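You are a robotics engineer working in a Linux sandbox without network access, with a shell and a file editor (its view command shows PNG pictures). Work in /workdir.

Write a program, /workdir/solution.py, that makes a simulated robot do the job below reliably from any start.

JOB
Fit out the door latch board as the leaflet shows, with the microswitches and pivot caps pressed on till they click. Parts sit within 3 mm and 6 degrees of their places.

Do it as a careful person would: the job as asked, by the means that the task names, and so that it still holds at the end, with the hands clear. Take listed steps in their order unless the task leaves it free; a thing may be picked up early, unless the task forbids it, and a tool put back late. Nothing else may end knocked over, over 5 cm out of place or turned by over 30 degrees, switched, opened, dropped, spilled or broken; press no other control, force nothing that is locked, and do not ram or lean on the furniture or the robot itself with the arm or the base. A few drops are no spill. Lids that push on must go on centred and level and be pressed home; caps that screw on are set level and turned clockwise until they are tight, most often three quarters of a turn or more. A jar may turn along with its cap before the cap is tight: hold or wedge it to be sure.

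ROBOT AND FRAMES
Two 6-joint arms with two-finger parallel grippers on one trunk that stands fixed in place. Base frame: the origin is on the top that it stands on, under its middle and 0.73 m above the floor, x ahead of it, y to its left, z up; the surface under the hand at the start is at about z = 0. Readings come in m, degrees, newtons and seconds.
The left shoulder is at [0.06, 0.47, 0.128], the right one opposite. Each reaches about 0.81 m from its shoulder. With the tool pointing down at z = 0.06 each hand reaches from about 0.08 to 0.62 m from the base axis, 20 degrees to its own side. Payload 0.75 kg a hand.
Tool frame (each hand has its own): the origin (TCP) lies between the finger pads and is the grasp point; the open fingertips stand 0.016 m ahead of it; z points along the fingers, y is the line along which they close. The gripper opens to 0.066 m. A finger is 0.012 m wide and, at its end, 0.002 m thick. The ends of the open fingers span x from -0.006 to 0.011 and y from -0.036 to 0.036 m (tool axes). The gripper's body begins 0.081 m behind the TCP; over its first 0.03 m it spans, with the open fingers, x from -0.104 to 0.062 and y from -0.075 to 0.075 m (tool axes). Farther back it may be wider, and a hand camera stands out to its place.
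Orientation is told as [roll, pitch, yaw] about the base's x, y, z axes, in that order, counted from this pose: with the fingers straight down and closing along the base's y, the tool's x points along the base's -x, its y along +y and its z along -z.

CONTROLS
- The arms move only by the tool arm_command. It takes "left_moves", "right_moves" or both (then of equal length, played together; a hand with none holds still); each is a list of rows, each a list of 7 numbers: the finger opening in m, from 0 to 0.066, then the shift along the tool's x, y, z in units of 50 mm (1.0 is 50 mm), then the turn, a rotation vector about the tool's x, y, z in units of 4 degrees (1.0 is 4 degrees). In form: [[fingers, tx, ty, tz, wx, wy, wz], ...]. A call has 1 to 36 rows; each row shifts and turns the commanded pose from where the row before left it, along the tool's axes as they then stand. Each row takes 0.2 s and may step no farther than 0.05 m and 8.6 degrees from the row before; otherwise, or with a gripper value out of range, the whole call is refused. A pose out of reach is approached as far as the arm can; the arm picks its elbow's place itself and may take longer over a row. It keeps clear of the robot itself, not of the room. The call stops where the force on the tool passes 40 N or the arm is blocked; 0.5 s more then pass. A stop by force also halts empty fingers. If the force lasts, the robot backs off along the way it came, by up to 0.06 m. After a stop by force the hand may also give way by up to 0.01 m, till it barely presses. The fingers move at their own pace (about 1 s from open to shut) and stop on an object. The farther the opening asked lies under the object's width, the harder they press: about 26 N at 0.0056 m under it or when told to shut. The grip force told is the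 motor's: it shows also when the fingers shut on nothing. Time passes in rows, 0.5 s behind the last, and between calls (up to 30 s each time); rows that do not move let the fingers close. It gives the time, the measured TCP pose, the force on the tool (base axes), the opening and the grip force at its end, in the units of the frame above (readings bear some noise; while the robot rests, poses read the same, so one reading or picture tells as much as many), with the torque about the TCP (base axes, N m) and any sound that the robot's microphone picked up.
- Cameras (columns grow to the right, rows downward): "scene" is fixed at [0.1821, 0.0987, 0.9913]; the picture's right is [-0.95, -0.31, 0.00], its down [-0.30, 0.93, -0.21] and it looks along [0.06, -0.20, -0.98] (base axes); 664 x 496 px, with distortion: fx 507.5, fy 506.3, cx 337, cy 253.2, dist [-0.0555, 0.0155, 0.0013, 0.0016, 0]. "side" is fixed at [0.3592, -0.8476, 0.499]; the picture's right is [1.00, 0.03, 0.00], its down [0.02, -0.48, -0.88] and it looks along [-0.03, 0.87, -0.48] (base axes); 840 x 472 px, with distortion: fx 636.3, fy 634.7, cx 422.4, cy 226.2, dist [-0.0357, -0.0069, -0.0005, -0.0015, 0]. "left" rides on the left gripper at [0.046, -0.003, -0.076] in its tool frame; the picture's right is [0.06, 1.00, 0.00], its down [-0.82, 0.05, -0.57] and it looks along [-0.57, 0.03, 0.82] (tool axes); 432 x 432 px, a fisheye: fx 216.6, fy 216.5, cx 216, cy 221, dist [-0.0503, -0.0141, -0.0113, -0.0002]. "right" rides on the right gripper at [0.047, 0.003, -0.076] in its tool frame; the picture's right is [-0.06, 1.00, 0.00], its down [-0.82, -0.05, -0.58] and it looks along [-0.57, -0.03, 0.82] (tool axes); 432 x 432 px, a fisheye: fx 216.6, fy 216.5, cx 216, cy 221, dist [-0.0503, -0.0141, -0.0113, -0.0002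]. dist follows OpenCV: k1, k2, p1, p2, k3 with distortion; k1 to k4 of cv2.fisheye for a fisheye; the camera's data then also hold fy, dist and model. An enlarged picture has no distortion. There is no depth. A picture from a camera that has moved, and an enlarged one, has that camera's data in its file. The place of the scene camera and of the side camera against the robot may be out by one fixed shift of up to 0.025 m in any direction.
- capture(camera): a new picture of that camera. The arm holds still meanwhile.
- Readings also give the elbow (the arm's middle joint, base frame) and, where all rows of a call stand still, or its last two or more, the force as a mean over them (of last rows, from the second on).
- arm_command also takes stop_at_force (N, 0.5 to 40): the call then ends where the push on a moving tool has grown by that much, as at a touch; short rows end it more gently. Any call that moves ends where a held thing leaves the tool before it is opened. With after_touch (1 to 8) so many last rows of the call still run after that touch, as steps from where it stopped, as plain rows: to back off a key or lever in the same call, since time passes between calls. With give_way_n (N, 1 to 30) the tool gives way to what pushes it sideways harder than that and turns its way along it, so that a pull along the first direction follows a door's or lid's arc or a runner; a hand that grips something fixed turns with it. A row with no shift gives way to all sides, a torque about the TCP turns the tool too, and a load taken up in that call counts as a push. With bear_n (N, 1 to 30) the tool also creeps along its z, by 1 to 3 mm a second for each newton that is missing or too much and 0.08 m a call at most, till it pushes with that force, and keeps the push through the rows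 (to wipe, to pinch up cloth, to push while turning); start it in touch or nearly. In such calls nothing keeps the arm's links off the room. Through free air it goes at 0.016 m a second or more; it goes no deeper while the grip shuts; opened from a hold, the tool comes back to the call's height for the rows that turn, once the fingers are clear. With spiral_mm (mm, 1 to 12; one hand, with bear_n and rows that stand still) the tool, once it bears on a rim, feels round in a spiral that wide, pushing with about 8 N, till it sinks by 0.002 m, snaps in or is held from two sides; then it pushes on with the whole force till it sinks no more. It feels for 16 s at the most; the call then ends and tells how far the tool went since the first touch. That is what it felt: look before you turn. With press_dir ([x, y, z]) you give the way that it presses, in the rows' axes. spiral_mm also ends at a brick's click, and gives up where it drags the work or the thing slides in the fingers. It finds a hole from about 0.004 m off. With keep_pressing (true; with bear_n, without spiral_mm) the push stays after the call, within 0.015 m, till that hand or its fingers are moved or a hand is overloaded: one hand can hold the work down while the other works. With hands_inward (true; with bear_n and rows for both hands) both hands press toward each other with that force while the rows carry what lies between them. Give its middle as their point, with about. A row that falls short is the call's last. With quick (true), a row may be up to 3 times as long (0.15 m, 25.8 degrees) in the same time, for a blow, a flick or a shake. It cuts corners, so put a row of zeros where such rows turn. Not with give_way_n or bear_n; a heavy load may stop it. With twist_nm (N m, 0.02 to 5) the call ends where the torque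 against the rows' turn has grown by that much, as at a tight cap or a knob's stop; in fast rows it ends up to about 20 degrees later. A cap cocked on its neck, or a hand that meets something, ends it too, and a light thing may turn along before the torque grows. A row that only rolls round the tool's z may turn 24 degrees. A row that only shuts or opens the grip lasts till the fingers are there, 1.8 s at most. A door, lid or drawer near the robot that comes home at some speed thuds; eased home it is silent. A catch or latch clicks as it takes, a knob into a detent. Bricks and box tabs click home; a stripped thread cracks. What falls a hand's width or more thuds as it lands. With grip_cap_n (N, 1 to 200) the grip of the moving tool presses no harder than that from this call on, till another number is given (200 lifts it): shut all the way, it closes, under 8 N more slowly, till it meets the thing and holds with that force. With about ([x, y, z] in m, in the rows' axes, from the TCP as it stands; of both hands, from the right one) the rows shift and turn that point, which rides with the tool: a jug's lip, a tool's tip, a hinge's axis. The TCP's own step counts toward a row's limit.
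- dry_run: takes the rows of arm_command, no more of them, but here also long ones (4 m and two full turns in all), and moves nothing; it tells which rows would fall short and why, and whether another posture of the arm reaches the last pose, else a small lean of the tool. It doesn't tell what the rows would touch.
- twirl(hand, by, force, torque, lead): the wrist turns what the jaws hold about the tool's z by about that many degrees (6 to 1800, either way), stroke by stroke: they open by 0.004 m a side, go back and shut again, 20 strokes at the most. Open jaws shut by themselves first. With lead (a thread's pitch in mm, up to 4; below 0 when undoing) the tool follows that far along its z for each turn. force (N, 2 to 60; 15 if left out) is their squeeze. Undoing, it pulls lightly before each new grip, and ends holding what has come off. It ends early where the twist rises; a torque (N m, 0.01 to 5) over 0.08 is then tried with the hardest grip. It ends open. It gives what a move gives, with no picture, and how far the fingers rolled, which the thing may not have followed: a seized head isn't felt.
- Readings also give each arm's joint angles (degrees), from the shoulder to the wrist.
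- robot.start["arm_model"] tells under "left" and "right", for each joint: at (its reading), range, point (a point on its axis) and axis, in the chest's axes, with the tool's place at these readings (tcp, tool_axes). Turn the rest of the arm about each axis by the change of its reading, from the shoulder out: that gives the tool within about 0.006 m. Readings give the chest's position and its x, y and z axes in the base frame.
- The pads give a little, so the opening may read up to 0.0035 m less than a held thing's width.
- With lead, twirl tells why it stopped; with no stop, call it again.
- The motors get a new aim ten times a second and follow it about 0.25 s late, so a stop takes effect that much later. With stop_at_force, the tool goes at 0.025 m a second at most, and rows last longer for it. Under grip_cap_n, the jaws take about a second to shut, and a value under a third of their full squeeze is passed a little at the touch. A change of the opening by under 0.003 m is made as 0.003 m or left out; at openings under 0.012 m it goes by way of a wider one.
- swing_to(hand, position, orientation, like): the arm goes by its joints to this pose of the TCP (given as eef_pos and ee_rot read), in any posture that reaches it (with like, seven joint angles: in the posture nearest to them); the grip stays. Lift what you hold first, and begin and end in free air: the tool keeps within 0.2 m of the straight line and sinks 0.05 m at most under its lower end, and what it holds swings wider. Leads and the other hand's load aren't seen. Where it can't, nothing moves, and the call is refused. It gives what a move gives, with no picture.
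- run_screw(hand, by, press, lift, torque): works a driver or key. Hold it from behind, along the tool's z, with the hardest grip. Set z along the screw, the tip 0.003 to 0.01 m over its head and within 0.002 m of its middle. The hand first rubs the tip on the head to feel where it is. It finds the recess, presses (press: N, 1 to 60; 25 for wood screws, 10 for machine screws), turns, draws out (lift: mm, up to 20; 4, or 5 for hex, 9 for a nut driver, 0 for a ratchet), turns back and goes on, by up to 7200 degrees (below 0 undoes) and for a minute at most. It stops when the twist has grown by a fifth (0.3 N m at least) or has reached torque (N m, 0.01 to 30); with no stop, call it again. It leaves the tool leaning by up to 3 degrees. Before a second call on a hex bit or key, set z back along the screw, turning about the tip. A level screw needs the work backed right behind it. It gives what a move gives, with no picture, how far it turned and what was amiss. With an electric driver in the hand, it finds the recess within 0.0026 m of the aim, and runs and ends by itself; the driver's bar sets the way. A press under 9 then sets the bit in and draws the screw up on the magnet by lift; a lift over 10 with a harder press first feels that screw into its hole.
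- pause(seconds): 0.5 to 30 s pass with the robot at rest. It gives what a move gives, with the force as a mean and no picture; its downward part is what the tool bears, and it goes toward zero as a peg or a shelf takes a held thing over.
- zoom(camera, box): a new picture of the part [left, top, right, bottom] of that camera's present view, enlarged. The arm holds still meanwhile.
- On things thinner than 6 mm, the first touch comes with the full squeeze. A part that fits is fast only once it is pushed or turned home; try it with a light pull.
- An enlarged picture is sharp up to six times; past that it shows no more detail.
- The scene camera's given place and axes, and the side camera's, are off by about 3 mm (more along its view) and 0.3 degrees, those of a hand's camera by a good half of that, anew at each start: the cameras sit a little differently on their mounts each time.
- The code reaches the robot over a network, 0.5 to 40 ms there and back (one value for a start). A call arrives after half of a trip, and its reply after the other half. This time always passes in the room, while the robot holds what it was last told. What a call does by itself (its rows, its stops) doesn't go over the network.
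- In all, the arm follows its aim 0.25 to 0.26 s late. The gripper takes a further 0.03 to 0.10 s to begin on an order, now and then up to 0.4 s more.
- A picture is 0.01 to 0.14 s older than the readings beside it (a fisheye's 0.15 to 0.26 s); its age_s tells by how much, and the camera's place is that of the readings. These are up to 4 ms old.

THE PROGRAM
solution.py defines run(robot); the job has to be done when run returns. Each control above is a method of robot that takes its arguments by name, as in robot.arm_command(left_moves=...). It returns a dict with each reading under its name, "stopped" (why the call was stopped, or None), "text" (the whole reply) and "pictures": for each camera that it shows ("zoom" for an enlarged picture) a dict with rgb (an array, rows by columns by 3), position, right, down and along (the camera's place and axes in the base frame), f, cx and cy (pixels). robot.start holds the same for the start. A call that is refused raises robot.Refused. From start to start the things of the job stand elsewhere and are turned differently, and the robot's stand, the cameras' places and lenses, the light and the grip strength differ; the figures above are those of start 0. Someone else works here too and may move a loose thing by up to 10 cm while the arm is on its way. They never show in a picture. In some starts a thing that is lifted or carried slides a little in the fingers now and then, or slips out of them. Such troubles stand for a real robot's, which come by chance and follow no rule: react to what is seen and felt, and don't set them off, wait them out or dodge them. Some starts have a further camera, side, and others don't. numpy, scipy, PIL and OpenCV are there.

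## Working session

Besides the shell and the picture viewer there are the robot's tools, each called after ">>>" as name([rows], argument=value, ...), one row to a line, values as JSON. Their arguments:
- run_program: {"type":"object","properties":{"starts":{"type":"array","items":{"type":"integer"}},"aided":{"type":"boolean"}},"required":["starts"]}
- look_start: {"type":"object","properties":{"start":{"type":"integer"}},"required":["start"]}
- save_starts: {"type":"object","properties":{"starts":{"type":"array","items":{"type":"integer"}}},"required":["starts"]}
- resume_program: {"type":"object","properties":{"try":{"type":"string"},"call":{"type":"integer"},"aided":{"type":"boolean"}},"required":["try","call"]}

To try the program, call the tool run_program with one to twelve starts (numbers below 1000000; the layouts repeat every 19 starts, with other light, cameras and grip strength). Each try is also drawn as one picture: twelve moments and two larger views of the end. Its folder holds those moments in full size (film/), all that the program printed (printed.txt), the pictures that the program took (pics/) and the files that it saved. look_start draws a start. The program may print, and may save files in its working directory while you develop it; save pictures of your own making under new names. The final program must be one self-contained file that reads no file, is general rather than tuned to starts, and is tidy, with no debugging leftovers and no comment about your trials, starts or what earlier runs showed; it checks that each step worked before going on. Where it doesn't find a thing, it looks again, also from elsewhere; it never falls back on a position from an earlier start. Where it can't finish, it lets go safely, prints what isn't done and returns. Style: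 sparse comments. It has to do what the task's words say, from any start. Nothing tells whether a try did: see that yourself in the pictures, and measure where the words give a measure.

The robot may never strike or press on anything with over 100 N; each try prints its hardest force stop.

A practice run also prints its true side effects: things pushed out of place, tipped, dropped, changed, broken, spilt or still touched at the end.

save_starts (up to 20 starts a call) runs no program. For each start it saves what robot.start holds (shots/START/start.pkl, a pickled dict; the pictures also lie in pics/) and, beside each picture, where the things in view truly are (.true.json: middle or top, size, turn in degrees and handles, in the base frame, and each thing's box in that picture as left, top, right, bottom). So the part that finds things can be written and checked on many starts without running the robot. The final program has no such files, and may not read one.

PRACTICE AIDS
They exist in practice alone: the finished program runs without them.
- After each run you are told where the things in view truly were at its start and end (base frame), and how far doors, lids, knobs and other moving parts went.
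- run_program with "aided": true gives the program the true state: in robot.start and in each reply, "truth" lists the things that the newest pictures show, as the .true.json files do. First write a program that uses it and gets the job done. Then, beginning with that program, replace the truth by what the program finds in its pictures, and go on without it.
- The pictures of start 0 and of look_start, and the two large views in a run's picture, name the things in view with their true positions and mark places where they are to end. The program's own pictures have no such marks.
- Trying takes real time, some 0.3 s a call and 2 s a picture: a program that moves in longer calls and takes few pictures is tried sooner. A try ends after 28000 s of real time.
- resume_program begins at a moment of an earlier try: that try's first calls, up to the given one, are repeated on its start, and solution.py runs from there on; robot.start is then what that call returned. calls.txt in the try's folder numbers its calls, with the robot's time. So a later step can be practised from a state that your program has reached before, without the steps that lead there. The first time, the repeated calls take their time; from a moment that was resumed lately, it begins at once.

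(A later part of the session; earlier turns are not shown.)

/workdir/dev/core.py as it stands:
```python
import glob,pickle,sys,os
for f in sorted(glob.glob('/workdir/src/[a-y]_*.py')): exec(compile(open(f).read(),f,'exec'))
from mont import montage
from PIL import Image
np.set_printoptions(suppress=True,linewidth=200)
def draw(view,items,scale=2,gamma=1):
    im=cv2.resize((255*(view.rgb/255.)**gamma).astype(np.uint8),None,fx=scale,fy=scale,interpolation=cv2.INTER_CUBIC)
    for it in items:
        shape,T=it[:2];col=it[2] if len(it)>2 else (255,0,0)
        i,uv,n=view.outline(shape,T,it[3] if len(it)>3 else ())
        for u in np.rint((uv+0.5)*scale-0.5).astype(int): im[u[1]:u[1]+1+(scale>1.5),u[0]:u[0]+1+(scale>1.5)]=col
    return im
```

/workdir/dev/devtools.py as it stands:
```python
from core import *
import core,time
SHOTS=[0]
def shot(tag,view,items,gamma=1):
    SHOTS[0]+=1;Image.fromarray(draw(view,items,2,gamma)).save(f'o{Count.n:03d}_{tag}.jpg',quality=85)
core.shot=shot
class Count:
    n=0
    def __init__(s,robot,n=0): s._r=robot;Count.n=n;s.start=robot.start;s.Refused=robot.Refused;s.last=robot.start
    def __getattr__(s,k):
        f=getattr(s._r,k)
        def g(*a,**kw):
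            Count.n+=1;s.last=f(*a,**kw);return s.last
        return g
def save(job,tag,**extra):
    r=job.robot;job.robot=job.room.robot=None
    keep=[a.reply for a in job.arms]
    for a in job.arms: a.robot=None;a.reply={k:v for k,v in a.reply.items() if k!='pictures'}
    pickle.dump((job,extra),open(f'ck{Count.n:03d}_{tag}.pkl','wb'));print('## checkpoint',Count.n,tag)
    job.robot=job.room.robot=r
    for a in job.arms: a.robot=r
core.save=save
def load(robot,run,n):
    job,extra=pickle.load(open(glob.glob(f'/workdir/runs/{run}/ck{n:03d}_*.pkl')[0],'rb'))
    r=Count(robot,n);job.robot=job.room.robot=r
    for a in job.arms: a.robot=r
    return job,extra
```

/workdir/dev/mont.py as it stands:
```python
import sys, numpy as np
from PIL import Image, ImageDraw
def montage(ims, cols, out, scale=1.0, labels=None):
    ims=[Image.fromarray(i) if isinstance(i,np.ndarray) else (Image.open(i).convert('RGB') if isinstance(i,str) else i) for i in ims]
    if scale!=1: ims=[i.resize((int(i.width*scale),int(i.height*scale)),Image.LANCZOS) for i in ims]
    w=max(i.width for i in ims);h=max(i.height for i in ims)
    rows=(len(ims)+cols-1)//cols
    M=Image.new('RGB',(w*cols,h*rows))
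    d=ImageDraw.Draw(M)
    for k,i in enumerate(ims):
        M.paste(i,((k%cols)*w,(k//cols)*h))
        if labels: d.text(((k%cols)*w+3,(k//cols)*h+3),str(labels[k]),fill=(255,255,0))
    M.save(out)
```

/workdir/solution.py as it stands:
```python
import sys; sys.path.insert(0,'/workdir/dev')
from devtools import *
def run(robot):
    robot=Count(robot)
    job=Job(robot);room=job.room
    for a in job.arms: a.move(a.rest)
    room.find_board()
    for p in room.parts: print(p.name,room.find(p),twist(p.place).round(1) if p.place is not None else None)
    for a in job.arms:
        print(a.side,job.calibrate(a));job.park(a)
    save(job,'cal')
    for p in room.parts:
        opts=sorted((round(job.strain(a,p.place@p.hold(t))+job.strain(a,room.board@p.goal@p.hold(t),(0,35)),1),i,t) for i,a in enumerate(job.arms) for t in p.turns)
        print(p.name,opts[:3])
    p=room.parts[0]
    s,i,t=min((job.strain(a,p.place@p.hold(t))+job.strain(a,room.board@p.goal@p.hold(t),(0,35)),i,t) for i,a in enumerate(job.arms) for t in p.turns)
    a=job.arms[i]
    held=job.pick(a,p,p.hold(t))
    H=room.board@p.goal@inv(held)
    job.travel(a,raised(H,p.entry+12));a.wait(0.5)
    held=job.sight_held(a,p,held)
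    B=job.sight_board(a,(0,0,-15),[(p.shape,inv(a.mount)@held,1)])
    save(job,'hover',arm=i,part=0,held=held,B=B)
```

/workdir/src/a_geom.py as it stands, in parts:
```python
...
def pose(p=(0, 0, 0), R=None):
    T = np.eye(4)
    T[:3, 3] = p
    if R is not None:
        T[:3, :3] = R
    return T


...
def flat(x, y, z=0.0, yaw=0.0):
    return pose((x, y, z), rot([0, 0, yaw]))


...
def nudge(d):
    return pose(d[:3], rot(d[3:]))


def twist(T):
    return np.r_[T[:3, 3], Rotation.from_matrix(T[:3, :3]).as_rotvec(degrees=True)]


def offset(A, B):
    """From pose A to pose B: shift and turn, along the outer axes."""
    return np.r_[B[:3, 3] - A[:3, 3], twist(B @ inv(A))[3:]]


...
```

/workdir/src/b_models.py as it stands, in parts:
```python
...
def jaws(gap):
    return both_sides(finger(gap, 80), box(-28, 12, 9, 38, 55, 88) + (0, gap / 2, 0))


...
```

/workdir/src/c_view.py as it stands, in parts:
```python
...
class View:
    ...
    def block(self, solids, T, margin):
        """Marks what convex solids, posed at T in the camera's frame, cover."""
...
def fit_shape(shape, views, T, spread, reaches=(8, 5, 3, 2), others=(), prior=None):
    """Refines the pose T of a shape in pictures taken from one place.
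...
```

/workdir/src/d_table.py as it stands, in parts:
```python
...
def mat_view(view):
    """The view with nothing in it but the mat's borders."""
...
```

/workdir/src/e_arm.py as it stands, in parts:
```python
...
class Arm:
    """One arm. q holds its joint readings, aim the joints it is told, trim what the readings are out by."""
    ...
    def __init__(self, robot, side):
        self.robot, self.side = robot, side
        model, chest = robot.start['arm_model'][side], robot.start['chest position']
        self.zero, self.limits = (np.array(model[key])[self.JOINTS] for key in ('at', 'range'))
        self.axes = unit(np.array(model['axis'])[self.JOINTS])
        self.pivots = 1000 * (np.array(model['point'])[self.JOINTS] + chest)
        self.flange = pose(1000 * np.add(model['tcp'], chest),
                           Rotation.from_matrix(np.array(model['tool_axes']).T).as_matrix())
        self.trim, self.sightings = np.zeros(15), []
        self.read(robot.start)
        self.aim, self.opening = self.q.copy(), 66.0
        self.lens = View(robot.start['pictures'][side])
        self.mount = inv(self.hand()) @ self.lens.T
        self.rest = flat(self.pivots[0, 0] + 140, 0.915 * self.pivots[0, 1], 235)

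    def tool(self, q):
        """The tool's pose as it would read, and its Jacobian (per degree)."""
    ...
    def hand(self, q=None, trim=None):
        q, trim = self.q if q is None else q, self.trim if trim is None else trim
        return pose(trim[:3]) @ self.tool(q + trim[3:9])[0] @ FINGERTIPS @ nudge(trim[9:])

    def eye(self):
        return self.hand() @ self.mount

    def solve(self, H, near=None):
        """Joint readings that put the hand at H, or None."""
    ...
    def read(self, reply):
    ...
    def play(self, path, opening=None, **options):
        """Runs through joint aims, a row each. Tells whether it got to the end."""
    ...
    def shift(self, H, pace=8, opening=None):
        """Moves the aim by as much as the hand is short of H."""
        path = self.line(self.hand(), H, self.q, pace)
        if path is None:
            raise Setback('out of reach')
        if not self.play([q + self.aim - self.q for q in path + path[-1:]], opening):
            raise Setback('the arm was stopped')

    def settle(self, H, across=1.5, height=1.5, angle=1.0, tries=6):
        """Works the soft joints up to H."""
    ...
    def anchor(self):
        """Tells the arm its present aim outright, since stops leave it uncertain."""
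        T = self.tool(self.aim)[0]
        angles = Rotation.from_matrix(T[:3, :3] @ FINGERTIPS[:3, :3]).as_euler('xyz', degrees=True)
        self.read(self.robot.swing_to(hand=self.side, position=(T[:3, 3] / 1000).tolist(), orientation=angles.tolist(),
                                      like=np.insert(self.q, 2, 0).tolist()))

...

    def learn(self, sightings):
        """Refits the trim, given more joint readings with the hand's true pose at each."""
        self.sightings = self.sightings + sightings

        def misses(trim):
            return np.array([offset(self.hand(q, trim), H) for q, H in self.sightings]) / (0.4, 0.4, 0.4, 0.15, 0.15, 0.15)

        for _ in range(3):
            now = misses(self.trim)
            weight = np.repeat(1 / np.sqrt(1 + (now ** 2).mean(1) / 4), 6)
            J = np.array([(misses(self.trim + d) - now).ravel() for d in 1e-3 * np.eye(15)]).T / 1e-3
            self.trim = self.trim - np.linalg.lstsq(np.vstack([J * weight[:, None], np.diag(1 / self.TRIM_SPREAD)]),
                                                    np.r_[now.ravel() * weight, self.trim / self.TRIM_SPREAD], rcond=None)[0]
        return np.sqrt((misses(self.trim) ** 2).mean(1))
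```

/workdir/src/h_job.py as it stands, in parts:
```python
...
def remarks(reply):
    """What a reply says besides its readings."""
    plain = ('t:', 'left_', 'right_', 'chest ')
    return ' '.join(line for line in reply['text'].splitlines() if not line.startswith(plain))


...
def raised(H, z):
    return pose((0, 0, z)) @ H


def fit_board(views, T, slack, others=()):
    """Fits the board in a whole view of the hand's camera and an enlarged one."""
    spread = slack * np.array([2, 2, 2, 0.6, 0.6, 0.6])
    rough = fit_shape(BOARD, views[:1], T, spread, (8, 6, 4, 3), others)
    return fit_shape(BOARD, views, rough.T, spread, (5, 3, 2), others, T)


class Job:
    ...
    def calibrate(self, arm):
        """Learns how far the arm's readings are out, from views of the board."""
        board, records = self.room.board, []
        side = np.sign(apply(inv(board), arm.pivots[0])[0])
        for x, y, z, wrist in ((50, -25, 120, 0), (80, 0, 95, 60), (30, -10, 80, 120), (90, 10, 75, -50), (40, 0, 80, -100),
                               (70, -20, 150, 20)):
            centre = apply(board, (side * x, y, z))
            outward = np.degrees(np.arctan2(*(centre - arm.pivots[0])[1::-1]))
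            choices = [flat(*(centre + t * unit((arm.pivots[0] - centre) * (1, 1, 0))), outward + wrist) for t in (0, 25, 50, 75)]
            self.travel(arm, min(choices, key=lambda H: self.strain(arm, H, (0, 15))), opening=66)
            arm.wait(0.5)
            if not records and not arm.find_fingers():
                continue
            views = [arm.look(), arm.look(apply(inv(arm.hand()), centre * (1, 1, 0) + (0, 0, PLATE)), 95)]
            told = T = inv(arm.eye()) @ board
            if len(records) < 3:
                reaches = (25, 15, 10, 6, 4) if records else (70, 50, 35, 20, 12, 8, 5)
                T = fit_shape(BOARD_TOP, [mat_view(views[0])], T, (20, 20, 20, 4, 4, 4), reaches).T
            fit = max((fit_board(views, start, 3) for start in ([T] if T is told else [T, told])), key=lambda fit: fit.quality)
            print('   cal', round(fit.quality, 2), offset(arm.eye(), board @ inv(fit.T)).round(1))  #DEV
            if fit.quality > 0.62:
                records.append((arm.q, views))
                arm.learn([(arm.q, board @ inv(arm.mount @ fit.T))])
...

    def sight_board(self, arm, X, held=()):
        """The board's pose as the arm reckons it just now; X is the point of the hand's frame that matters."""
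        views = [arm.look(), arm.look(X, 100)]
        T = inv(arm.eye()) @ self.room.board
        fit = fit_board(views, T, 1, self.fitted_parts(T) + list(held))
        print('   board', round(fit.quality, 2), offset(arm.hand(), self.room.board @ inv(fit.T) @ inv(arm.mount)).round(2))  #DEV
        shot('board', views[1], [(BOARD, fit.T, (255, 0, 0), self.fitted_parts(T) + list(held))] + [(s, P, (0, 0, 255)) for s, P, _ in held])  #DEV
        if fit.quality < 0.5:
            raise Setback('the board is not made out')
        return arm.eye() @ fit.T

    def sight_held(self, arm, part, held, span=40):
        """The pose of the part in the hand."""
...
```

```bash
cd /workdir; export OMP_NUM_THREADS=1; ls runs/011_start14/pics | grep -c .; ls runs/011_start14/pics | grep right; cat runs/011_start14/pics/000_right.json; python - <<'E'
import sys; sys.path.insert(0,'dev')
from core import *
D=pickle.load(open('runs/007_start3/D.pkl','rb'));print(type(D),len(D)); 
x=D[0] if isinstance(D,list) else D
print({k:type(v) for k,v in x.items()} if isinstance(x,dict) else [type(v) for v in x])
E
cat runs/007_start3/solution.py
```

```text
112
000_right.json
000_right.png
058_right.json
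058_right.png
060_right.json
060_right.png
064_right.json
064_right.png
069_right.json
069_right.png
074_right.json
074_right.png
078_right.json
078_right.png
083_right.json
083_right.png
{"position": [0.3504, -0.2478, 0.2975], "right": [0.0561, 0.9983, -0.0134], "down": [0.8252, -0.0388, 0.5635], "along": [0.562, -0.0427, -0.826], "f": 216.6, "cx": 216.0, "cy": 221.0, "fy": 216.5, "dist": [-0.0503, -0.0141, -0.0113, -0.0002], "model": "fisheye", "age_s": 0.216}<class 'dict'> 3
{'D': <class 'list'>, 'TB': <class 'numpy.ndarray'>, 'start': <class 'dict'>}
import sys; sys.path.insert(0,'/workdir/dev')
from arm0 import *
from shapes import *
def zoom(robot,cam,v,T,X,half):
    u=v.project(apply(inv(T),X))[0];h=np.array([half,half*v.h/v.w]);u=np.clip(u,h,(v.w,v.h)-h)
    return robot.zoom(camera=cam,box=[int(round(x)) for x in np.r_[u-h,u+h]])['pictures']['zoom']
def run(robot):
    rng=np.random.default_rng(1)
    A={s:Arm(robot,s) for s in('left','right')}
    truth=robot.start['truth']
    T=[t for t in truth if any(w in t['name'] for w in ['latch','switch','pivot'])]
    leaf=[t for t in truth if t['name']=='leaflet' and abs(t['centre'][1])<0.3][0]
    LF=flat(*(1000*np.array(leaf['centre'][:2])),0,leaf['yaw'])
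    def free(G):
        P=apply(inv(LF)@G,np.vstack([box(-112,65,-30,30,-150,-78),box(-45,45,-80,80,-150,-78)]))
        Q=apply(G,np.vstack([box(-112,65,-30,30,-150,-78),box(-45,45,-80,80,-150,-78)]))
        return (P[:,1]+96-0.45*P[:,2]).max()<-20 and norm(Q[:,:2],axis=1).min()>90
    home={'left':down(200,430,250),'right':down(200,-430,250)}
    for s in A: A[s].move(home[s])
    D=[]
    def rec(tag,side,p,a=None,**k):
        D.append(dict(tag=tag,side=side,pic=p,q=a.q.copy() if a else None,aim=a.aim.copy() if a else None,T=a.T.copy() if a else None,**k))
    p=robot.capture(camera='scene')['pictures']['scene'];v=View(p)
    sc,TB=board_guess(Plan(v,v.T,(0,640,-480,480),4,15));print('board',sc,twist(TB))
    for cam in ('scene','side'):
        p=robot.capture(camera=cam)['pictures'][cam];rec('full',cam,p);v=View(p)
        for t in T:
            c=1000*np.array(t['centre'])
            if v.inside(v.project(apply(inv(v.T),c)))[0]: rec(t['name'],cam,zoom(robot,cam,v,v.T,c,v.w/12),truth=t)
        for x in (-85,0,85): rec('board',cam,zoom(robot,cam,v,v.T,apply(TB,[x,0,15]),v.w/11))
        rec('board',cam,zoom(robot,cam,v,v.T,apply(TB,[0,0,15]),v.w/5.5))
    for side,a in A.items():
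        sg=1 if side=='left' else -1
        jobs=[]
        for yaw in np.sort(rng.uniform(-115,115,22)):
            for k in range(60):
                c=apply(TB,[rng.uniform(-120,120),rng.uniform(-20,20),17]);h=rng.choice([72,80,100,150])
                G=down(c[0],c[1],h,yaw)@pose((rng.uniform(-10,20),0,0),rot([rng.normal()*2,rng.normal()*2,0]))
                q=a.ik(G,a.aim)
                if q is not None and q[2]>24 and abs(q[5])<165 and free(G): jobs.append(('board',c,G,None));break
        for t in T:
            c=1000*np.array(t['centre']);n=0
            for yaw in rng.permutation(np.arange(-150,180,30)):
                G=down(c[0],c[1],rng.choice([45,60]),yaw)@flat(rng.uniform(-10,10),0)
                q=a.ik(G,a.aim)
                if q is not None and 26<q[2]<140 and abs(q[5])<165 and free(G) and n<2 and c[0]<450: jobs.append((t['name'],c,G,t));n+=1
        for tag,c,G,t in jobs:
            if t or len(D) and D[-1]['side']!=side:
                H=a.fk(a.aim);H[2,3]=max(H[2,3],85);a.move(H);H=G.copy();H[2,3]=85;a.move(H)
            r=a.move(G,hold=2)
            if r is None: continue
            if r['stopped'] or 'short' in r['text']: print(r['text']);break
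            a.take(robot.pause(seconds=0.5))
            p=robot.capture(camera=side)['pictures'][side];rec('full',side,p,a);v=View(p)
            rec(tag,side,zoom(robot,side,v,v.T,c,80 if not t or 'lever' in tag else 55),a,truth=t)
        H=a.fk(a.aim);H[2,3]=max(H[2,3],85);a.move(H);a.move(home[side])
    pickle.dump(dict(D=D,TB=TB,start={k:v for k,v in robot.start.items() if k!='pictures'}),open('D.pkl','wb'))
```

```bash
cd /workdir; export OMP_NUM_THREADS=1; cat >> dev/core.py <<'E'
import json
def loadpic(path):
    d=json.load(open(path[:-4]+'.json'));d['rgb']=np.array(Image.open(path).convert('RGB'));return d
E
cat > dev/t20.py <<'E'
import sys; sys.path.insert(0,'/workdir/dev')
from devtools import *
job,_=pickle.load(open('runs/011_start14/ck075_cal.pkl','rb'))
a=job.arms[1];B=job.room.board
ims=[]
for n in (60,64,69,74,78,83)[:6]:
    v=View(loadpic(f'runs/011_start14/pics/{n:03d}_right.png')) if n!=60 else View(loadpic(f'runs/011_start14/pics/060_right.png'))
    z=View(loadpic(f'runs/011_start14/pics/{n+1:03d}_zoom.png'))
    for w in(v,z): w.block(jaws(66),inv(a.mount),3)
    T=inv(v.T)@B
    T1=fit_shape(BOARD_TOP,[mat_view(v)],T,(20,20,20,4,4,4),(70,50,35,20,12,8,5)).T
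    f=fit_board([v,z],T1,3)
    s='%d: %.2f %s |'%(n,f.quality,offset(v.T,B@inv(f.T)).round(1))
    best=f
    for ang in(-8,-4,4,8):
        c=pose((0,0,15));g=fit_board([v,z],f.T@c@pose(R=rot([ang,0,0]))@inv(c),3);s+=' %.2f'%g.quality
        if g.quality>best.quality:best=g
    print(s,offset(v.T,B@inv(best.T)).round(1))
    if n in(60,64): ims+=[draw(v,[(BOARD,f.T)],1.5),draw(z,[(BOARD,f.T)],1.5),draw(z,[(BOARD,best.T)],1.5)]
montage(ims,3,'v/a.png')
E
python dev/t20.py
```

```text
60: 0.72 [ 1.5  0.3 11.8  0.4  8.   0.8] | 0.73 0.72 0.73 0.72 [-16.1  -2.4   4.1   0.9   3.2   1. ]
64: 0.79 [-16.4  -2.5   0.3   0.7   3.    0.3] | 0.79 0.79 0.79 0.79 [-15.1  -2.3   0.5   0.6   3.5   0.3]
69: 0.81 [-14.7  -2.3  -0.4   0.5   3.2   0.5] | 0.80 0.81 0.81 0.81 [-14.3  -2.3  -0.4   0.5   3.4   0.5]
74: 0.83 [-16.5  -1.2   4.7   0.7   3.1   0. ] | 0.60 0.83 0.83 0.63 [-16.4  -1.2   4.8   0.7   3.2   0. ]
78: 0.85 [-15.5  -2.    4.8   0.7   3.4   0.6] | 0.85 0.85 0.85 0.85 [-16.1  -1.9   4.4   0.6   3.2   0.6]
83: 0.76 [-16.3  -2.3   1.7   0.7   3.2   0.9] | 0.76 0.76 0.76 0.68 [-15.5  -2.    2.2   0.6   3.5   0.9]
```

View /workdir/v/a.png

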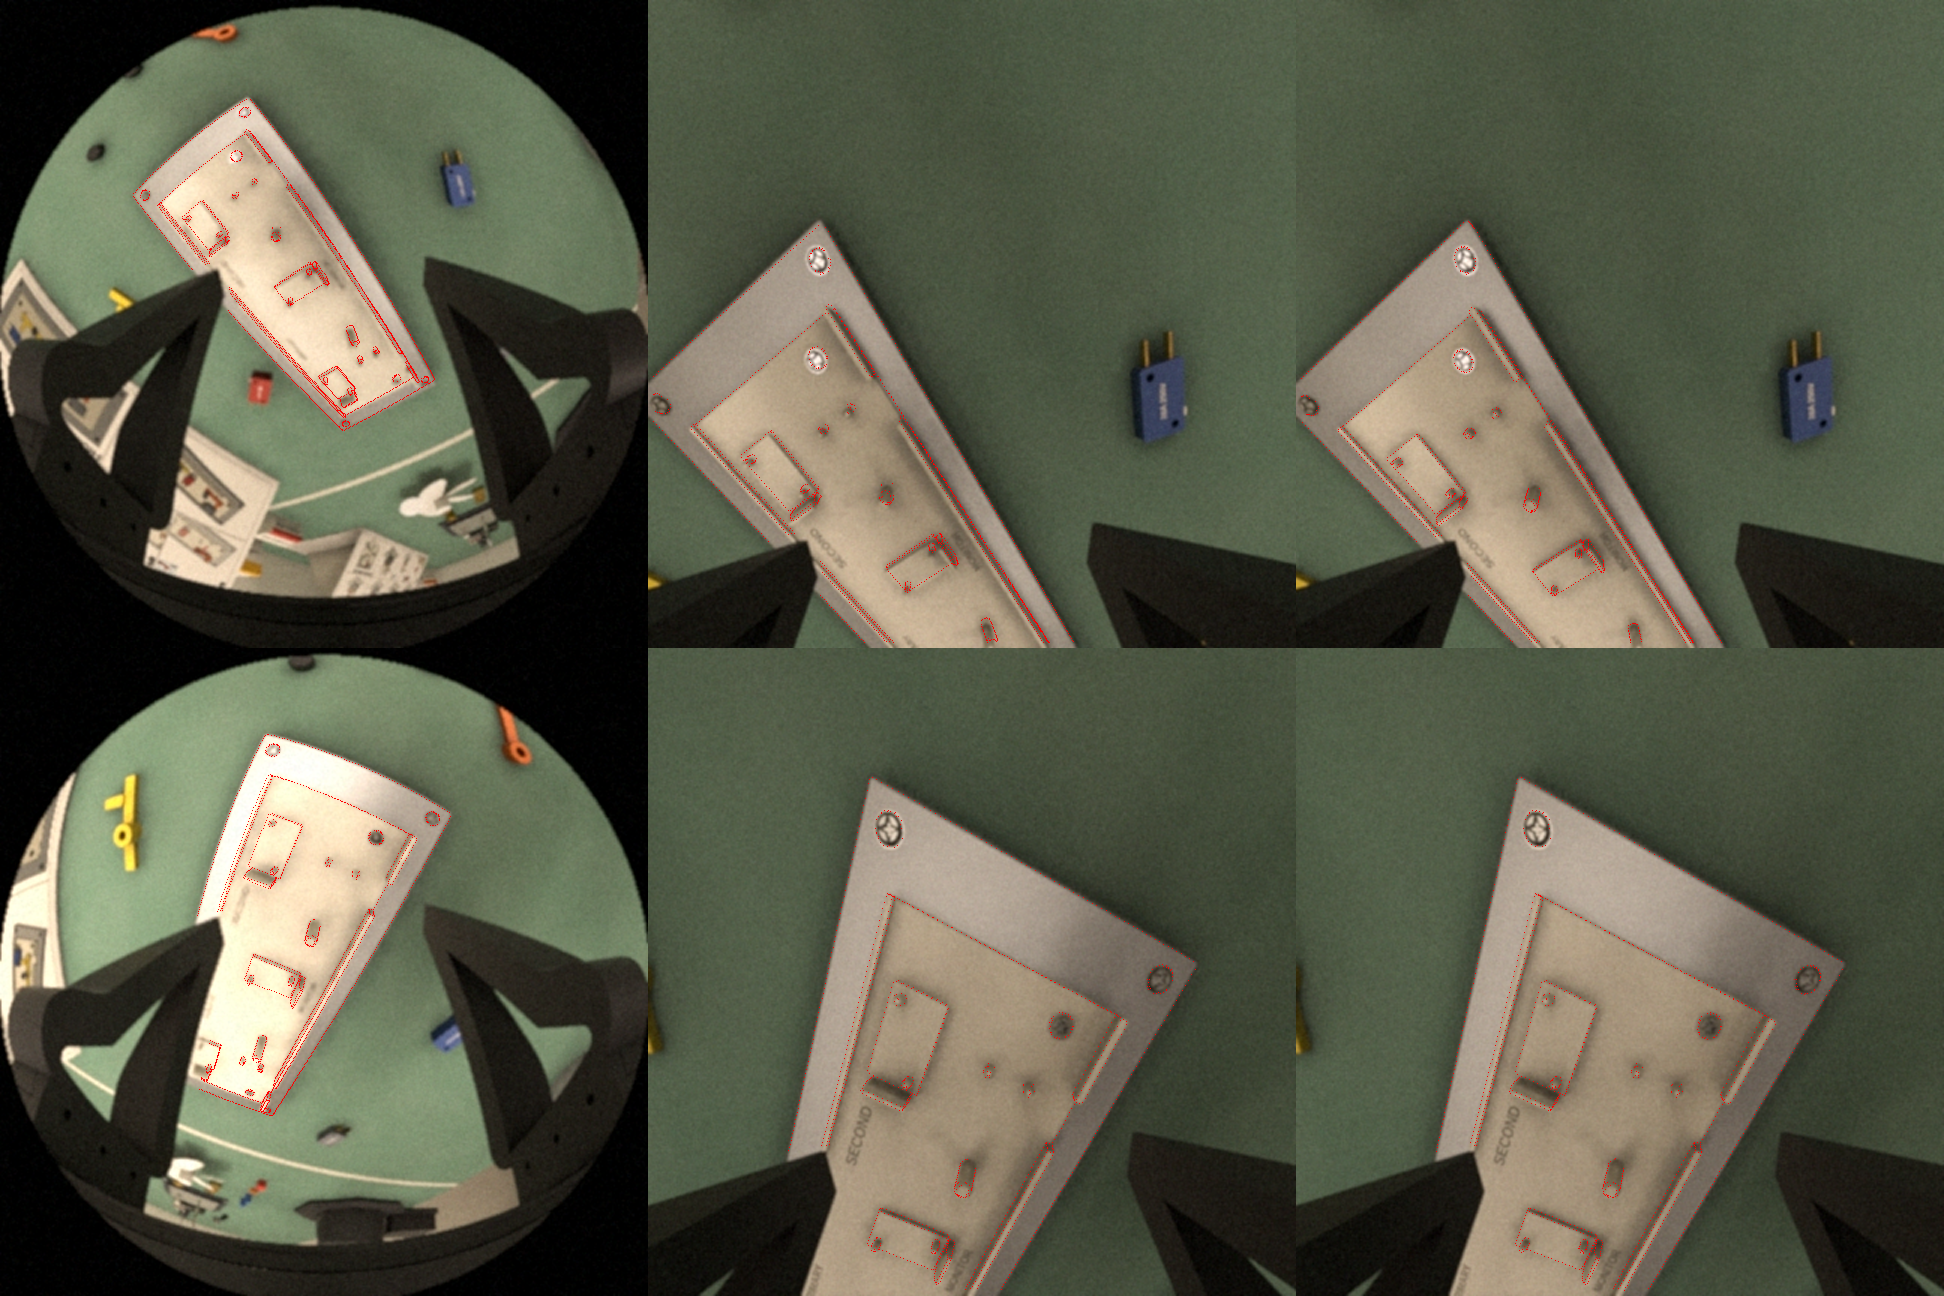

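```bash
cd /workdir; export OMP_NUM_THREADS=1; python - <<'E'
p='/workdir/src/e_arm.py';s=open(p).read()
old=s[s.index("    def learn(self"):]
new='''    def learn(self, board, sightings):
        """Fits the trim to joint readings, each with the board's fit in the camera. Gives how badly each agrees."""
        poses, scales = [], []
        for _, fit in sightings:
            H, *near = (board @ inv(self.mount @ fit.T @ nudge(d)) for d in np.vstack([np.zeros(6), 0.01 * np.eye(6)]))
            J = np.array([offset(H, other) for other in near]).T / 0.01
            doubt = 4 * J @ np.linalg.inv(fit.information + 1e-3 * np.eye(6)) @ J.T + np.diag([0.35] * 3 + [0.12] * 3) ** 2
            poses.append(H)
            scales.append(np.linalg.inv(np.linalg.cholesky(doubt)))

        def misses(trim):
            return np.array([S @ offset(self.hand(q, trim), H) for (q, _), H, S in zip(sightings, poses, scales)])

        self.trim = np.zeros(15)
        for tolerance in (1e3, 30, 10, 4, 2, 2, 2):
            now = misses(self.trim)
            weight = np.repeat(1 / np.sqrt(1 + (now ** 2).mean(1) / tolerance ** 2), 6)
            J = np.array([(misses(self.trim + d) - now).ravel() for d in 1e-3 * np.eye(15)]).T / 1e-3
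            self.trim = self.trim - np.linalg.lstsq(np.vstack([J * weight[:, None], np.diag(1 / self.TRIM_SPREAD)]),
                                                    np.r_[now.ravel() * weight, self.trim / self.TRIM_SPREAD], rcond=None)[0]
        return np.sqrt((misses(self.trim) ** 2).mean(1))
'''
s=s.replace(old,new).replace("self.trim, self.sightings = np.zeros(15), []","self.trim = np.zeros(15)")
open(p,'w').write(s)
p='/workdir/src/h_job.py';s=open(p).read()
old=s[s.index("            told = T = inv(arm.eye()) @ board"):s.index("    def sight_board(")]
new='''            told = inv(arm.eye()) @ board
            reaches = (25, 15, 10, 6, 4) if records else (70, 50, 35, 20, 12, 8, 5)
            rough = fit_shape(BOARD_TOP, [mat_view(views[0])], told, (20, 20, 20, 4, 4, 4), reaches).T
            fit = max((fit_board(views, T, 3) for T in (told, rough)), key=lambda fit: fit.quality)
            print('   cal', round(fit.quality, 2), offset(arm.eye(), board @ inv(fit.T)).round(1))  #DEV
            if fit.quality > 0.6:
                records.append(views)
                sightings.append((arm.q, fit))
                arm.learn(board, sightings)
        sightings = [(q, fit_board(views, inv(arm.hand(q) @ arm.mount) @ board, 1)) for (q, _), views in zip(sightings, records)]
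        sightings = [(q, fit) for q, fit in sightings if fit.quality > 0.6]
        misses = arm.learn(board, sightings) if sightings else []
        print('   trim', arm.trim.round(1), np.round(misses, 1), np.round([fit.quality for _, fit in sightings], 2))  #DEV
        return np.less(misses, 2.5).sum() >= 4

'''
s=s.replace(old,new).replace("board, records = self.room.board, []","board, records, sightings = self.room.board, [], []")
open(p,'w').write(s)
E
cat > dev/t20.py <<'E'
import sys; sys.path.insert(0,'/workdir/dev')
from devtools import *
import copy,time
def test(run,side,ns,a,B):
    a.trim=np.zeros(15);records=[];sightings=[]
    for n in ns:
        v=View(loadpic(f'runs/{run}/pics/{n:03d}_{side}.png'));z=View(loadpic(f'runs/{run}/pics/{n+1:03d}_zoom.png'))
        for w in(v,z): w.block(jaws(66),inv(a.mount),3)
        tr=a.trim;a.trim=np.zeros(15);q=a.solve(v.T@inv(a.mount0));a.trim=tr;a.q=q
        views=[v,z];t0=time.time()
        told = inv(a.eye()) @ B
        reaches = (25, 15, 10, 6, 4) if records else (70, 50, 35, 20, 12, 8, 5)
        rough = fit_shape(BOARD_TOP, [mat_view(views[0])], told, (20, 20, 20, 4, 4, 4), reaches).T
        fit = max((fit_board(views, T, 3) for T in (told, rough)), key=lambda fit: fit.quality)
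        records.append(views);sightings.append((q,fit))
        print(round(fit.quality,2),offset(a.eye(), B @ inv(fit.T)).round(1),'sd',np.sqrt(np.diag(np.linalg.inv(fit.information))).round(2),a.learn(B,sightings).round(1),round(time.time()-t0,1))
    sightings = [(q, fit_board(views, inv(a.hand(q) @ a.mount) @ B, 1)) for (q, _), views in zip(sightings, records)]
    print(a.learn(B,sightings).round(1),a.trim.round(1))
    for q,f in sightings: print('   ',offset(a.hand(q),B@inv(a.mount@f.T)).round(2))
job,_=pickle.load(open('runs/011_start14/ck075_cal.pkl','rb'))
s=pickle.load(open('shots/14/start.pkl','rb'))
class R: start=s
for a in job.arms:
    a.mount0=Arm(R,a.side).mount
    ns=sorted(int(os.path.basename(f)[:3]) for f in glob.glob(f'runs/011_start14/pics/*_{a.side}.png'))[2:8]
    test('011_start14',a.side,ns,a,job.room.board)
E
python dev/t20.py
```

```text
0.84 [-19.7  10.4   4.9  -2.1   3.1   0.9] sd [0.06 0.1  0.18 0.18 0.11 0.05] [0.] 0.6
0.9 [-0.2  1.6 -0.5 -0.2 -0.1 -0.2] sd [0.06 0.07 0.14 0.15 0.09 0.04] [0.3 0.3] 0.5
0.87 [ 1.4 -0.2 -0.   0.  -0.   0.1] sd [0.05 0.05 0.11 0.14 0.09 0.03] [0.3 0.4 0.2] 0.4
0.83 [-0.8 -0.1 -0.2  0.  -0.1  0. ] sd [0.05 0.06 0.11 0.18 0.07 0.03] [0.3 0.4 0.2 0.3] 0.5
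0.9 [-0.1  0.8 -0.2 -0.2  0.   0.1] sd [0.05 0.05 0.12 0.14 0.08 0.03] [0.3 0.5 0.2 0.3 0.3] 0.5
0.88 [-0.9  1.2 -0.7 -0.3 -0.3  0. ] sd [0.08 0.09 0.26 0.2  0.19 0.06] [0.3 0.5 0.2 0.3 0.3 0.4] 0.5
[0.3 0.5 0.2 0.3 0.3 0.3] [-17.3  10.8  -0.   -0.8  -0.7   0.3   3.6   0.1  -0.3   0.1  -0.7   0.   -0.    0.   -0. ]
    [ 0.4  -0.2   0.42  0.07  0.18  0.02]
    [-0.01  0.28  0.01 -0.11  0.07 -0.15]
    [ 0.12 -0.16  0.07  0.01  0.04  0.01]
    [-0.08 -0.14 -0.14  0.05  0.04  0.01]
    [ 0.02  0.24 -0.03 -0.09  0.05  0.06]
    [-0.23  0.5  -0.28 -0.17 -0.17  0.01]
0.72 [ 1.7 -0.3 11.6  0.4  7.9  0.8] sd [0.09 0.1  0.25 0.27 0.14 0.04] [0.4] 0.5
0.79 [-14.4  -2.8  -2.8   0.3  -4.    1.1] sd [0.05 0.09 0.16 0.21 0.1  0.05] [3.3 0.4] 0.4
0.81 [ 0.1  1.2 -0.1 -0.  -0.2  0. ] sd [0.06 0.04 0.1  0.16 0.08 0.03] [3.4 0.4 0.2] 0.5
0.83 [-1.6  0.4 -0.2 -0.2 -0.3 -0.1] sd [0.05 0.07 0.2  0.11 0.13 0.04] [3.6 0.2 0.2 0.3] 0.5
0.85 [ 0.4 -0.5  0.5  0.1  0.2  0.1] sd [0.07 0.07 0.16 0.16 0.09 0.04] [3.6 0.2 0.2 0.4 0.4] 0.5
0.76 [-0.5 -0.1 -0.5  0.1 -0.1  0.1] sd [0.07 0.1  0.22 0.25 0.12 0.04] [3.6 0.2 0.2 0.4 0.4 0.3] 0.6
[0.2 0.2 0.3 0.4 0.4 0.4] [-12.4   1.    0.3  -0.6  -0.5   0.4   3.3   1.1  -1.7  -0.6   0.2  -0.    0.    0.    0. ]
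    [-0.06 -0.14  0.22  0.04  0.04  0.03]
    [-0.15  0.01 -0.16 -0.01 -0.15 -0.02]
    [ 0.14  0.02 -0.13 -0.   -0.03 -0.03]
    [-0.18  0.04  0.13 -0.07 -0.07 -0.1 ]
    [ 0.19 -0.19  0.26  0.04  0.16  0.08]
    [-0.28  0.18 -0.41  0.03 -0.13  0.04]
```

```bash
cd /workdir; cat > solution.py <<'E'
import sys; sys.path.insert(0,'/workdir/dev')
from devtools import *
def run(robot):
    job,x=load(robot,'011_start14',91);room=job.room
    a=job.arms[x['arm']];p=room.parts[x['part']];held=x['held'];B=x['B']
    H=B@p.goal@inv(held);G=B@p.goal
    def log(tag):
        e=twist(inv(G)@a.hand()@held);d=offset(a.hand(),a.hand(a.aim))
        print(tag,'part',e.round(2),'aim-hand',d[:3].round(1),'F',a.force,'gap',a.gap,remarks(a.reply)[:200].split('left joints')[0])
    log('hover')
    a.shift(raised(H,p.entry+5));log('s')
    for i in range(8):
        T=raised(H,p.entry+3.5);e=offset(a.hand(),T)
        if norm(e[:2])<0.4 and abs(e[2])<1.5: break
        a.shift(T);log('s')
    save(job,'near',**x)
    for k in range(16):
        d=np.linalg.solve(a.tool(a.q)[1],[0,0,-2,0,0,0]);a.play([a.aim+d/2,a.aim+d]);log('down')
        if k in (4,15):
            held2=job.sight_held(a,p,held)
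            B2=job.sight_board(a,(0,0,-5),[(p.shape,inv(a.mount)@held2,1)]);print('   seen',twist(inv(B2@p.goal)@a.hand()@held2).round(2))
    print(a.reply['text'])
E
```

```text
(no output)
```

>>> resume_program(try="011_start14", call=91, aided=true)

```text
start 14: the program ran to its end; ended at 126 s after 31 calls; force stops 0; side effects: latch grey is still touched; picture: runs/012_start14/film.png
truly, at the start (base frame, m): orange latch lever middle [0.294, -0.206, 0.007], turned 117.0 degrees; yellow latch lever middle [0.485, -0.046, 0.007], turned -71.0 degrees; grey microswitch middle [0.237, 0.172, 0.006], turned -102.0 degrees; red microswitch middle [0.448, 0.076, 0.006], turned -47.0 degrees; blue microswitch middle [0.219, 0.0, 0.006], turned -105.0 degrees; pivot cap middle [0.356, -0.219, 0.006], turned -15.0 degrees; pivot cap middle [0.418, -0.178, 0.006], turned 143.0 degrees; diode carton middle [0.639, -0.34, 0.025], turned -99.0 degrees; fan wheel middle [0.374, 0.381, 0.024], turned -90.0 degrees; terminal cover middle [0.259, 0.39, 0.007], turned -90.0 degrees; leaflet middle [0.651, 0.019, 0.133], turned -85.0 degrees; coupler carton middle [0.629, -0.47, 0.03], turned -87.0 degrees; orange thrust collar middle [0.259, 0.445, 0.004], turned -90.0 degrees; foot carton middle [0.739, -0.33, 0.025], turned -86.0 degrees; thumb nut middle [0.389, 0.48, 0.01], turned -90.0 degrees; blue spacer middle [0.259, 0.49, 0.01], turned -90.0 degrees
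truly, at the end (base frame, m): orange latch lever middle [0.294, -0.206, 0.007], turned 117.0 degrees; yellow latch lever middle [0.485, -0.046, 0.007], turned -71.0 degrees; grey microswitch middle [0.378, 0.093, 0.025], turned -90.0 degrees; red microswitch middle [0.448, 0.076, 0.006], turned -47.0 degrees; blue microswitch middle [0.219, 0.0, 0.006], turned -105.0 degrees; pivot cap middle [0.356, -0.219, 0.006], turned -15.0 degrees; pivot cap middle [0.418, -0.178, 0.006], turned 143.0 degrees; leaflet middle [0.651, 0.019, 0.133], turned -85.0 degrees; fan wheel middle [0.374, 0.381, 0.024], turned -90.0 degrees; terminal cover middle [0.259, 0.39, 0.007], turned -90.0 degrees; fuse carton middle [0.639, 0.34, 0.018], turned -84.0 degrees; orange thrust collar middle [0.259, 0.445, 0.004], turned -90.0 degrees; thumb nut middle [0.389, 0.48, 0.01], turned -90.0 degrees; new mica cover middle [0.389, -0.735, 0.006], turned -86.0 degrees; lamp carton middle [0.744, 0.34, 0.048], turned -90.0 degrees; thumb nut middle [0.389, 0.535, 0.01], turned -90.0 degrees
 0.09] aim-hand [0.5 1.5 4.5] F [ 4.8 -7.1  0.5] gap 16.8 
down part [-0.56  0.55  6.7   0.26 -0.3   0.1 ] aim-hand [0.5 1.6 2.8] F [ 3.8 -5.7  0.2] gap 16.8 
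down part [-0.54  0.79  6.06  0.36 -0.41  0.11] aim-hand [0.3 1.6 1.5] F [ 2.7 -4.7 -0.7] gap 16.8 
   held 0.83 [-0.17 -0.1   0.13 -0.2   0.19  0.06] gap 16.8
   board 0.84 [-0.53 -0.21  0.01  0.26 -0.13 -0.04]
   seen [-0.55  0.34  6.31  0.36 -0.05  0.17]
down part [-0.5   0.83  5.75  0.37 -0.42  0.12] aim-hand [ 0.3  1.6 -0.2] F [-0.5 -1.   1.3] gap 16.8 
down part [-0.42  0.83  5.34  0.43 -0.49  0.22] aim-hand [ 0.3  1.7 -1.8] F [ 0.7 -2.5  0.4] gap 16.8 
down part [-0.35  0.86  4.03  0.53 -0.6   0.22] aim-hand [ 0.3  1.8 -2.5] F [ 1.1 -2.2  1.5] gap 16.8 
down part [ 0.03  0.71  3.52  0.57 -0.69  0.22] aim-hand [ 0.5  2.2 -4. ] F [ 0.6 -1.9  2.6] gap 16.8 
down part [-0.07  0.97  2.22  0.67 -0.78  0.19] aim-hand [ 0.2  2.1 -4.7] F [ 0.  -0.3  4.9] gap 16.8 
down part [ 0.01  0.89  2.12  0.68 -0.8   0.19] aim-hand [ 0.3  2.2 -6.6] F [-0.4 -1.   7.2] gap 16.8 
down part [ 0.09  0.99  1.8   0.75 -0.87  0.19] aim-hand [ 0.2  2.3 -8.2] F [ 0.8 -1.1 10.9] gap 16.8 
down part [ 0.09  0.93  1.79  0.84 -0.97  0.19] aim-hand [  0.3   2.4 -10.2] F [-0.1 -1.1 12.1] gap 16.8 
down part [-0.01  0.94  1.67  0.89 -1.03  0.2 ] aim-hand [  0.3   2.3 -12.1] F [-1.3  0.3 15.4] gap 16.8 
down part [ 0.07  1.01  1.71  0.92 -1.06  0.2 ] aim-hand [  0.2   2.4 -14.1] F [-2.3  1.3 15. ] gap 16.8 
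down part [-0.34  0.72  0.73  0.94 -1.09  0.31] aim-hand [  0.5   2.1 -15.1] F [-4.   3.4 16.4] gap 16.8 
   held 0.83 [-0.24 -0.1   0.19 -0.19  0.83 -0.  ] gap 16.8
   board 0.84 [-0.73 -0.42  0.17  0.31 -0.05 -0.02]
   seen [-0.2   0.08  1.19  0.87 -0.05  0.31]
t: 125.4
left_eef_pos: [0.3814, 0.0916, 0.0358]
left_ee_rot: [2.9, 1.4, -91.5]
left_ft_force: [-4.0, 3.4, 16.4]
left_ft_torque: [0.33, 0.33, 0.04]
left_finger_gap: 0.0168
left_finger_force: 27.2
left_joint angles: [50.9, 33.4, 0.0, 78.3, -3.4, 67.6, -39.4]
left_elbow: [0.1951, 0.303, 0.346]
right_eef_pos: [0.2009, -0.4294, 0.2507]
right_ee_rot: [0.5, -0.5, -0.3]
right_ft_force: [1.0, 1.0, 0.5]
right_ft_torque: [-0.04, 0.02, -0.08]
right_finger_gap: 0.0659
right_finger_force: 0.1
right_joint angles: [15.7, -40.7, 0.0, 119.9, 0.3, 100.2, 16.0]
right_elbow: [-0.085, -0.5111, 0.3939]
left joints allow a turn about the tool's z of: [130.0, -210.0]
chest position: [0.0001, -0.0, 0.1279]
chest axes: [[1.0, 0.0, 0.0002], [0.0, 1.0, 0.0001], [-0.0002, -0.0001, 1.0]]
heard: snap
```

```bash
cd /workdir; head -12 runs/012_start14/printed.txt | cut -c1-150; ls runs/012_start14; cat > solution.py <<'E'
import sys; sys.path.insert(0,'/workdir/dev')
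from devtools import *
def run(robot):
    job,x=load(robot,'011_start14',91);room=job.room
    a=job.arms[x['arm']];p=room.parts[x['part']];held=x['held'];B=x['B']
    H=B@p.goal@inv(held);G=B@p.goal
    def log(tag):
        e=twist(inv(G)@a.hand()@held);d=offset(a.hand(),a.hand(a.aim))
        print(tag,e.round(1),'aim',d[:3].round(1),'F',a.force,'t',a.reply['t'],' '.join(l for l in a.reply['text'].splitlines() if not l.startswith(('t:','left','right','chest')))[:300])
    for dx,dy in((2,0),(0,2),(0,-2),(-1.5,1.5),(1.5,-2.5),(0,0)):
        print('--',dx,dy)
        T=raised(G@flat(dx,dy)@inv(held),p.entry+4.5)
        a.shift(T);a.settle(T,0.6,1.5,1);log('s')
        r=a.read(job.robot.arm_command(left_moves=[[0,0,0,0,0,0,0]]*3,bear_n=8,spiral_mm=3));log('spiral')
        a.aim=a.q.copy()
        a.play([a.aim]*2);log('hold')
        a.shift(raised(a.hand(),20));log('up')
        a.anchor();log('anch')
        h=job.sight_held(a,p,held);held=h
    print(r.keys())
E
```

```text
hover part [ 2.05  1.37 25.23  0.46 -0.35 -0.01] aim-hand [-1.3  2.3 -6. ] F [ 1.  -1.   2.1] gap 16.8 
s part [-0.8  -0.58 11.93  0.28 -0.12  0.02] aim-hand [-0.8  1.7 -5.6] F [ 0.4 -0.1  2. ] gap 16.8 
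s part [-1.62 -1.34  9.18 -0.01  0.21  0.03] aim-hand [ 0.5  0.  -4. ] F [-4.2  3.7  0.5] gap 16.8 
s part [-0.9  -1.25  8.03 -0.3   0.55 -0.01] aim-hand [ 1.8 -0.8 -1.2] F [-4.9  4.6  0.3] gap 16.8 
s part [-0.23 -0.97  8.07 -0.28  0.38  0.03] aim-hand [ 2.8 -1.1  1.6] F [-2.8  3.  -0.2] gap 16.8 
s part [ 0.06 -0.47  9.15 -0.31  0.26 -0.08] aim-hand [ 3.2 -1.   3.2] F [-2.5  3.  -1.2] gap 16.8 
s part [ 1.43  0.53  9.15 -0.13 -0.17 -0.07] aim-hand [2.7 0.4 4.9] F [-0.8 -0.8 -0.4] gap 16.8 
s part [ 1.22  0.78  9.32 -0.13 -0.19 -0.15] aim-hand [1.9 1.6 6.3] F [ 3.5 -5.5 -2. ] gap 16.8 
s part [ 0.59  1.   10.4   0.   -0.02 -0.01] aim-hand [0.9 2.2 6.7] F [ 4.8 -6.9 -1.9] gap 16.8 
s part [ 0.21  0.8  10.88  0.   -0.02 -0.01] aim-hand [0.1 2.4 6.6] F [ 5.5 -7.  -1.3] gap 16.8 
## checkpoint 100 near
down part [-0.64  0.45  9.47 -0.02  0.06  0.01] aim-hand [0.5 1.5 6. ] F [ 5.  -6.  -1.2] gap 16.8 
calls.txt
ck100_near.pkl
film
film.png
o106_held.jpg
o108_board.jpg
o120_held.jpg
o122_board.jpg
pics
printed.txt
solution.py
```

>>> resume_program(try="011_start14", call=91, aided=true)

```text
start 14: the program ran to its end; ended at 227 s after 60 calls; force stops 0; side effects: latch grey is still touched; picture: runs/013_start14/film.png
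truly, at the start (base frame, m): orange latch lever middle [0.294, -0.206, 0.007], turned 117.0 degrees; yellow latch lever middle [0.485, -0.046, 0.007], turned -71.0 degrees; grey microswitch middle [0.237, 0.172, 0.006], turned -102.0 degrees; red microswitch middle [0.448, 0.076, 0.006], turned -47.0 degrees; blue microswitch middle [0.219, 0.0, 0.006], turned -105.0 degrees; pivot cap middle [0.356, -0.219, 0.006], turned -15.0 degrees; pivot cap middle [0.418, -0.178, 0.006], turned 143.0 degrees; diode carton middle [0.639, -0.34, 0.025], turned -99.0 degrees; fan wheel middle [0.374, 0.381, 0.024], turned -90.0 degrees; terminal cover middle [0.259, 0.39, 0.007], turned -90.0 degrees; leaflet middle [0.651, 0.019, 0.133], turned -85.0 degrees; coupler carton middle [0.629, -0.47, 0.03], turned -87.0 degrees; orange thrust collar middle [0.259, 0.445, 0.004], turned -90.0 degrees; foot carton middle [0.739, -0.33, 0.025], turned -86.0 degrees; thumb nut middle [0.389, 0.48, 0.01], turned -90.0 degrees; blue spacer middle [0.259, 0.49, 0.01], turned -90.0 degrees
truly, at the end (base frame, m): orange latch lever middle [0.294, -0.206, 0.007], turned 117.0 degrees; yellow latch lever middle [0.485, -0.046, 0.007], turned -71.0 degrees; grey microswitch middle [0.378, 0.094, 0.031], turned -90.0 degrees; red microswitch middle [0.448, 0.076, 0.006], turned -47.0 degrees; blue microswitch middle [0.219, 0.0, 0.006], turned -105.0 degrees; pivot cap middle [0.356, -0.219, 0.006], turned -15.0 degrees; pivot cap middle [0.418, -0.178, 0.006], turned 143.0 degrees; leaflet middle [0.651, 0.019, 0.133], turned -85.0 degrees; fan wheel middle [0.374, 0.381, 0.024], turned -90.0 degrees; terminal cover middle [0.259, 0.39, 0.007], turned -90.0 degrees; fuse carton middle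 [0.639, 0.34, 0.018], turned -84.0 degrees; orange thrust collar middle [0.259, 0.445, 0.004], turned -90.0 degrees; thumb nut middle [0.389, 0.48, 0.01], turned -90.0 degrees; gold bearing strap middle [0.324, 0.51, 0.006], turned -95.0 degrees; new mica cover middle [0.389, -0.735, 0.006], turned -86.0 degrees; lamp carton middle [0.744, 0.34, 0.048], turned -90.0 degrees
4 -3. ] t 156.1 
anch [-2.2 -1.6 12.5  0.  -0.1  0. ] aim [ 2.6 -2.2  9.2] F [ 0.9 -1.6  0.2] t 156.9 
   held 0.88 [-0.03 -0.07  0.1  -0.34  0.81  0.15] gap 16.8
-- -1.5 1.5
s [-3.5  1.5 11.4 -0.2  0.3  0.1] aim [ 0.4 -5.8  9. ] F [-1.7  2.8  0.5] t 163.7 
spiral [-0.6  0.3  1.8  1.1 -1.1  0.1] aim [ 1.5 -3.  18.5] F [-0.6  0.   4.4] t 171.8 the left tool went since the first touch: [-0.0033, 0.0002, -0.0057] stopped in row 3 (left hand): it sank and bears again, or is held from two sides; the commanded pose is now the measured one
hold [-0.4  0.3  2.   1.  -1.2  0.1] aim [ 0.1  0.2 -0.2] F [-1.3  0.1  1.3] t 172.8 
up [-3.4 -3.3 11.   0.  -0.1 -0. ] aim [ 3.6 -2.7 10.8] F [-0.8  0.4 -3.5] t 174.1 
anch [-4.3 -2.3 11.   0.3  0.1 -0.1] aim [ 2.7 -3.6 10.8] F [ 0.4 -1.  -0.8] t 174.9 
   held 0.88 [-0.02  0.01  0.14 -0.03  0.52  0.16] gap 16.8
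-- 1.5 -2.5
s [ 1.8 -2.9 11.5 -0.1  0.2 -0. ] aim [ 1.9 -6.8 10.4] F [-3.8  5.5 -1.1] t 178.8 
spiral [ 5.1  1.   7.4  1.  -2.4  0.4] aim [-1.9 -3.7 14.4] F [-4.3  1.7 11.7] t 196.3 the left tool went since the first touch: [0.0016, -0.0001, -0.0003]
hold [ 5.1  1.1  7.4  1.  -2.4  0.5] aim [-0.1  0.  -0. ] F [-5.   1.9 11.6] t 197.3 
up [-1.5 -0.6  9.4 -0.2 -0.5 -0.5] aim [ 1.6 -6.6 18. ] F [-1.9 -0.7 -0.8] t 198.6 
anch [-1.7 -1.1  9.9 -0.4 -0.4  0.4] aim [ 2.1 -6.7 17.5] F [ 1.8 -1.  -1.7] t 199.4 
   held 0.83 [-0.05 -0.07  0.28  0.01  0.16 -0.01] gap 16.8
-- 0 0
s [-0.5 -0.7 10.7 -0.2  0.3 -0.2] aim [ 2.5 -1.5  6.2] F [-0.4 -0.2  0.5] t 206.2 
spiral [-1.   0.5  2.  -0.7 -2.3 -0.2] aim [ 1.2 -2.1 14.8] F [-12.6  -4.3  10.7] t 223.9 the left tool went since the first touch: [0.0004, 0.0016, 0.0]
hold [-1.1  0.6  2.  -0.8 -2.2 -0.1] aim [-0.  -0.1 -0.1] F [-11.   -4.9   9.7] t 224.8 
up [-1.3  0.5  5.9 -1.1 -1.8 -0.1] aim [-0.  -0.3 16.1] F [ -5.5 -10.7  -5.8] t 226.2 
anch [-1.3 -0.6  7.2 -1.5 -1.6 -0.1] aim [ 1.1 -0.2 14.8] F [ 3.2 -3.5 -3.1] t 227.0 
   held 0.84 [ 0.88  0.13 -0.41  0.22 -0.92  0.25] gap 16.8
dict_keys(['stopped', 'text', 't', 'left_eef_pos', 'left_ee_rot', 'left_ft_force', 'left_mean force', 'left_ft_torque', 'left_finger_gap', 'left_finger_force', 'left_joint angles', 'left_elbow', 'right_eef_pos', 'right_ee_rot', 'right_ft_force', 'right_mean force', 'right_ft_torque', 'right_finger_gap', 'right_finger_force', 'right_joint angles', 'right_elbow', "left joints allow a turn about the tool's z of", 'the left tool went since the first touch', 'chest position', 'chest axes', 'truth', 'pictures'])
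```

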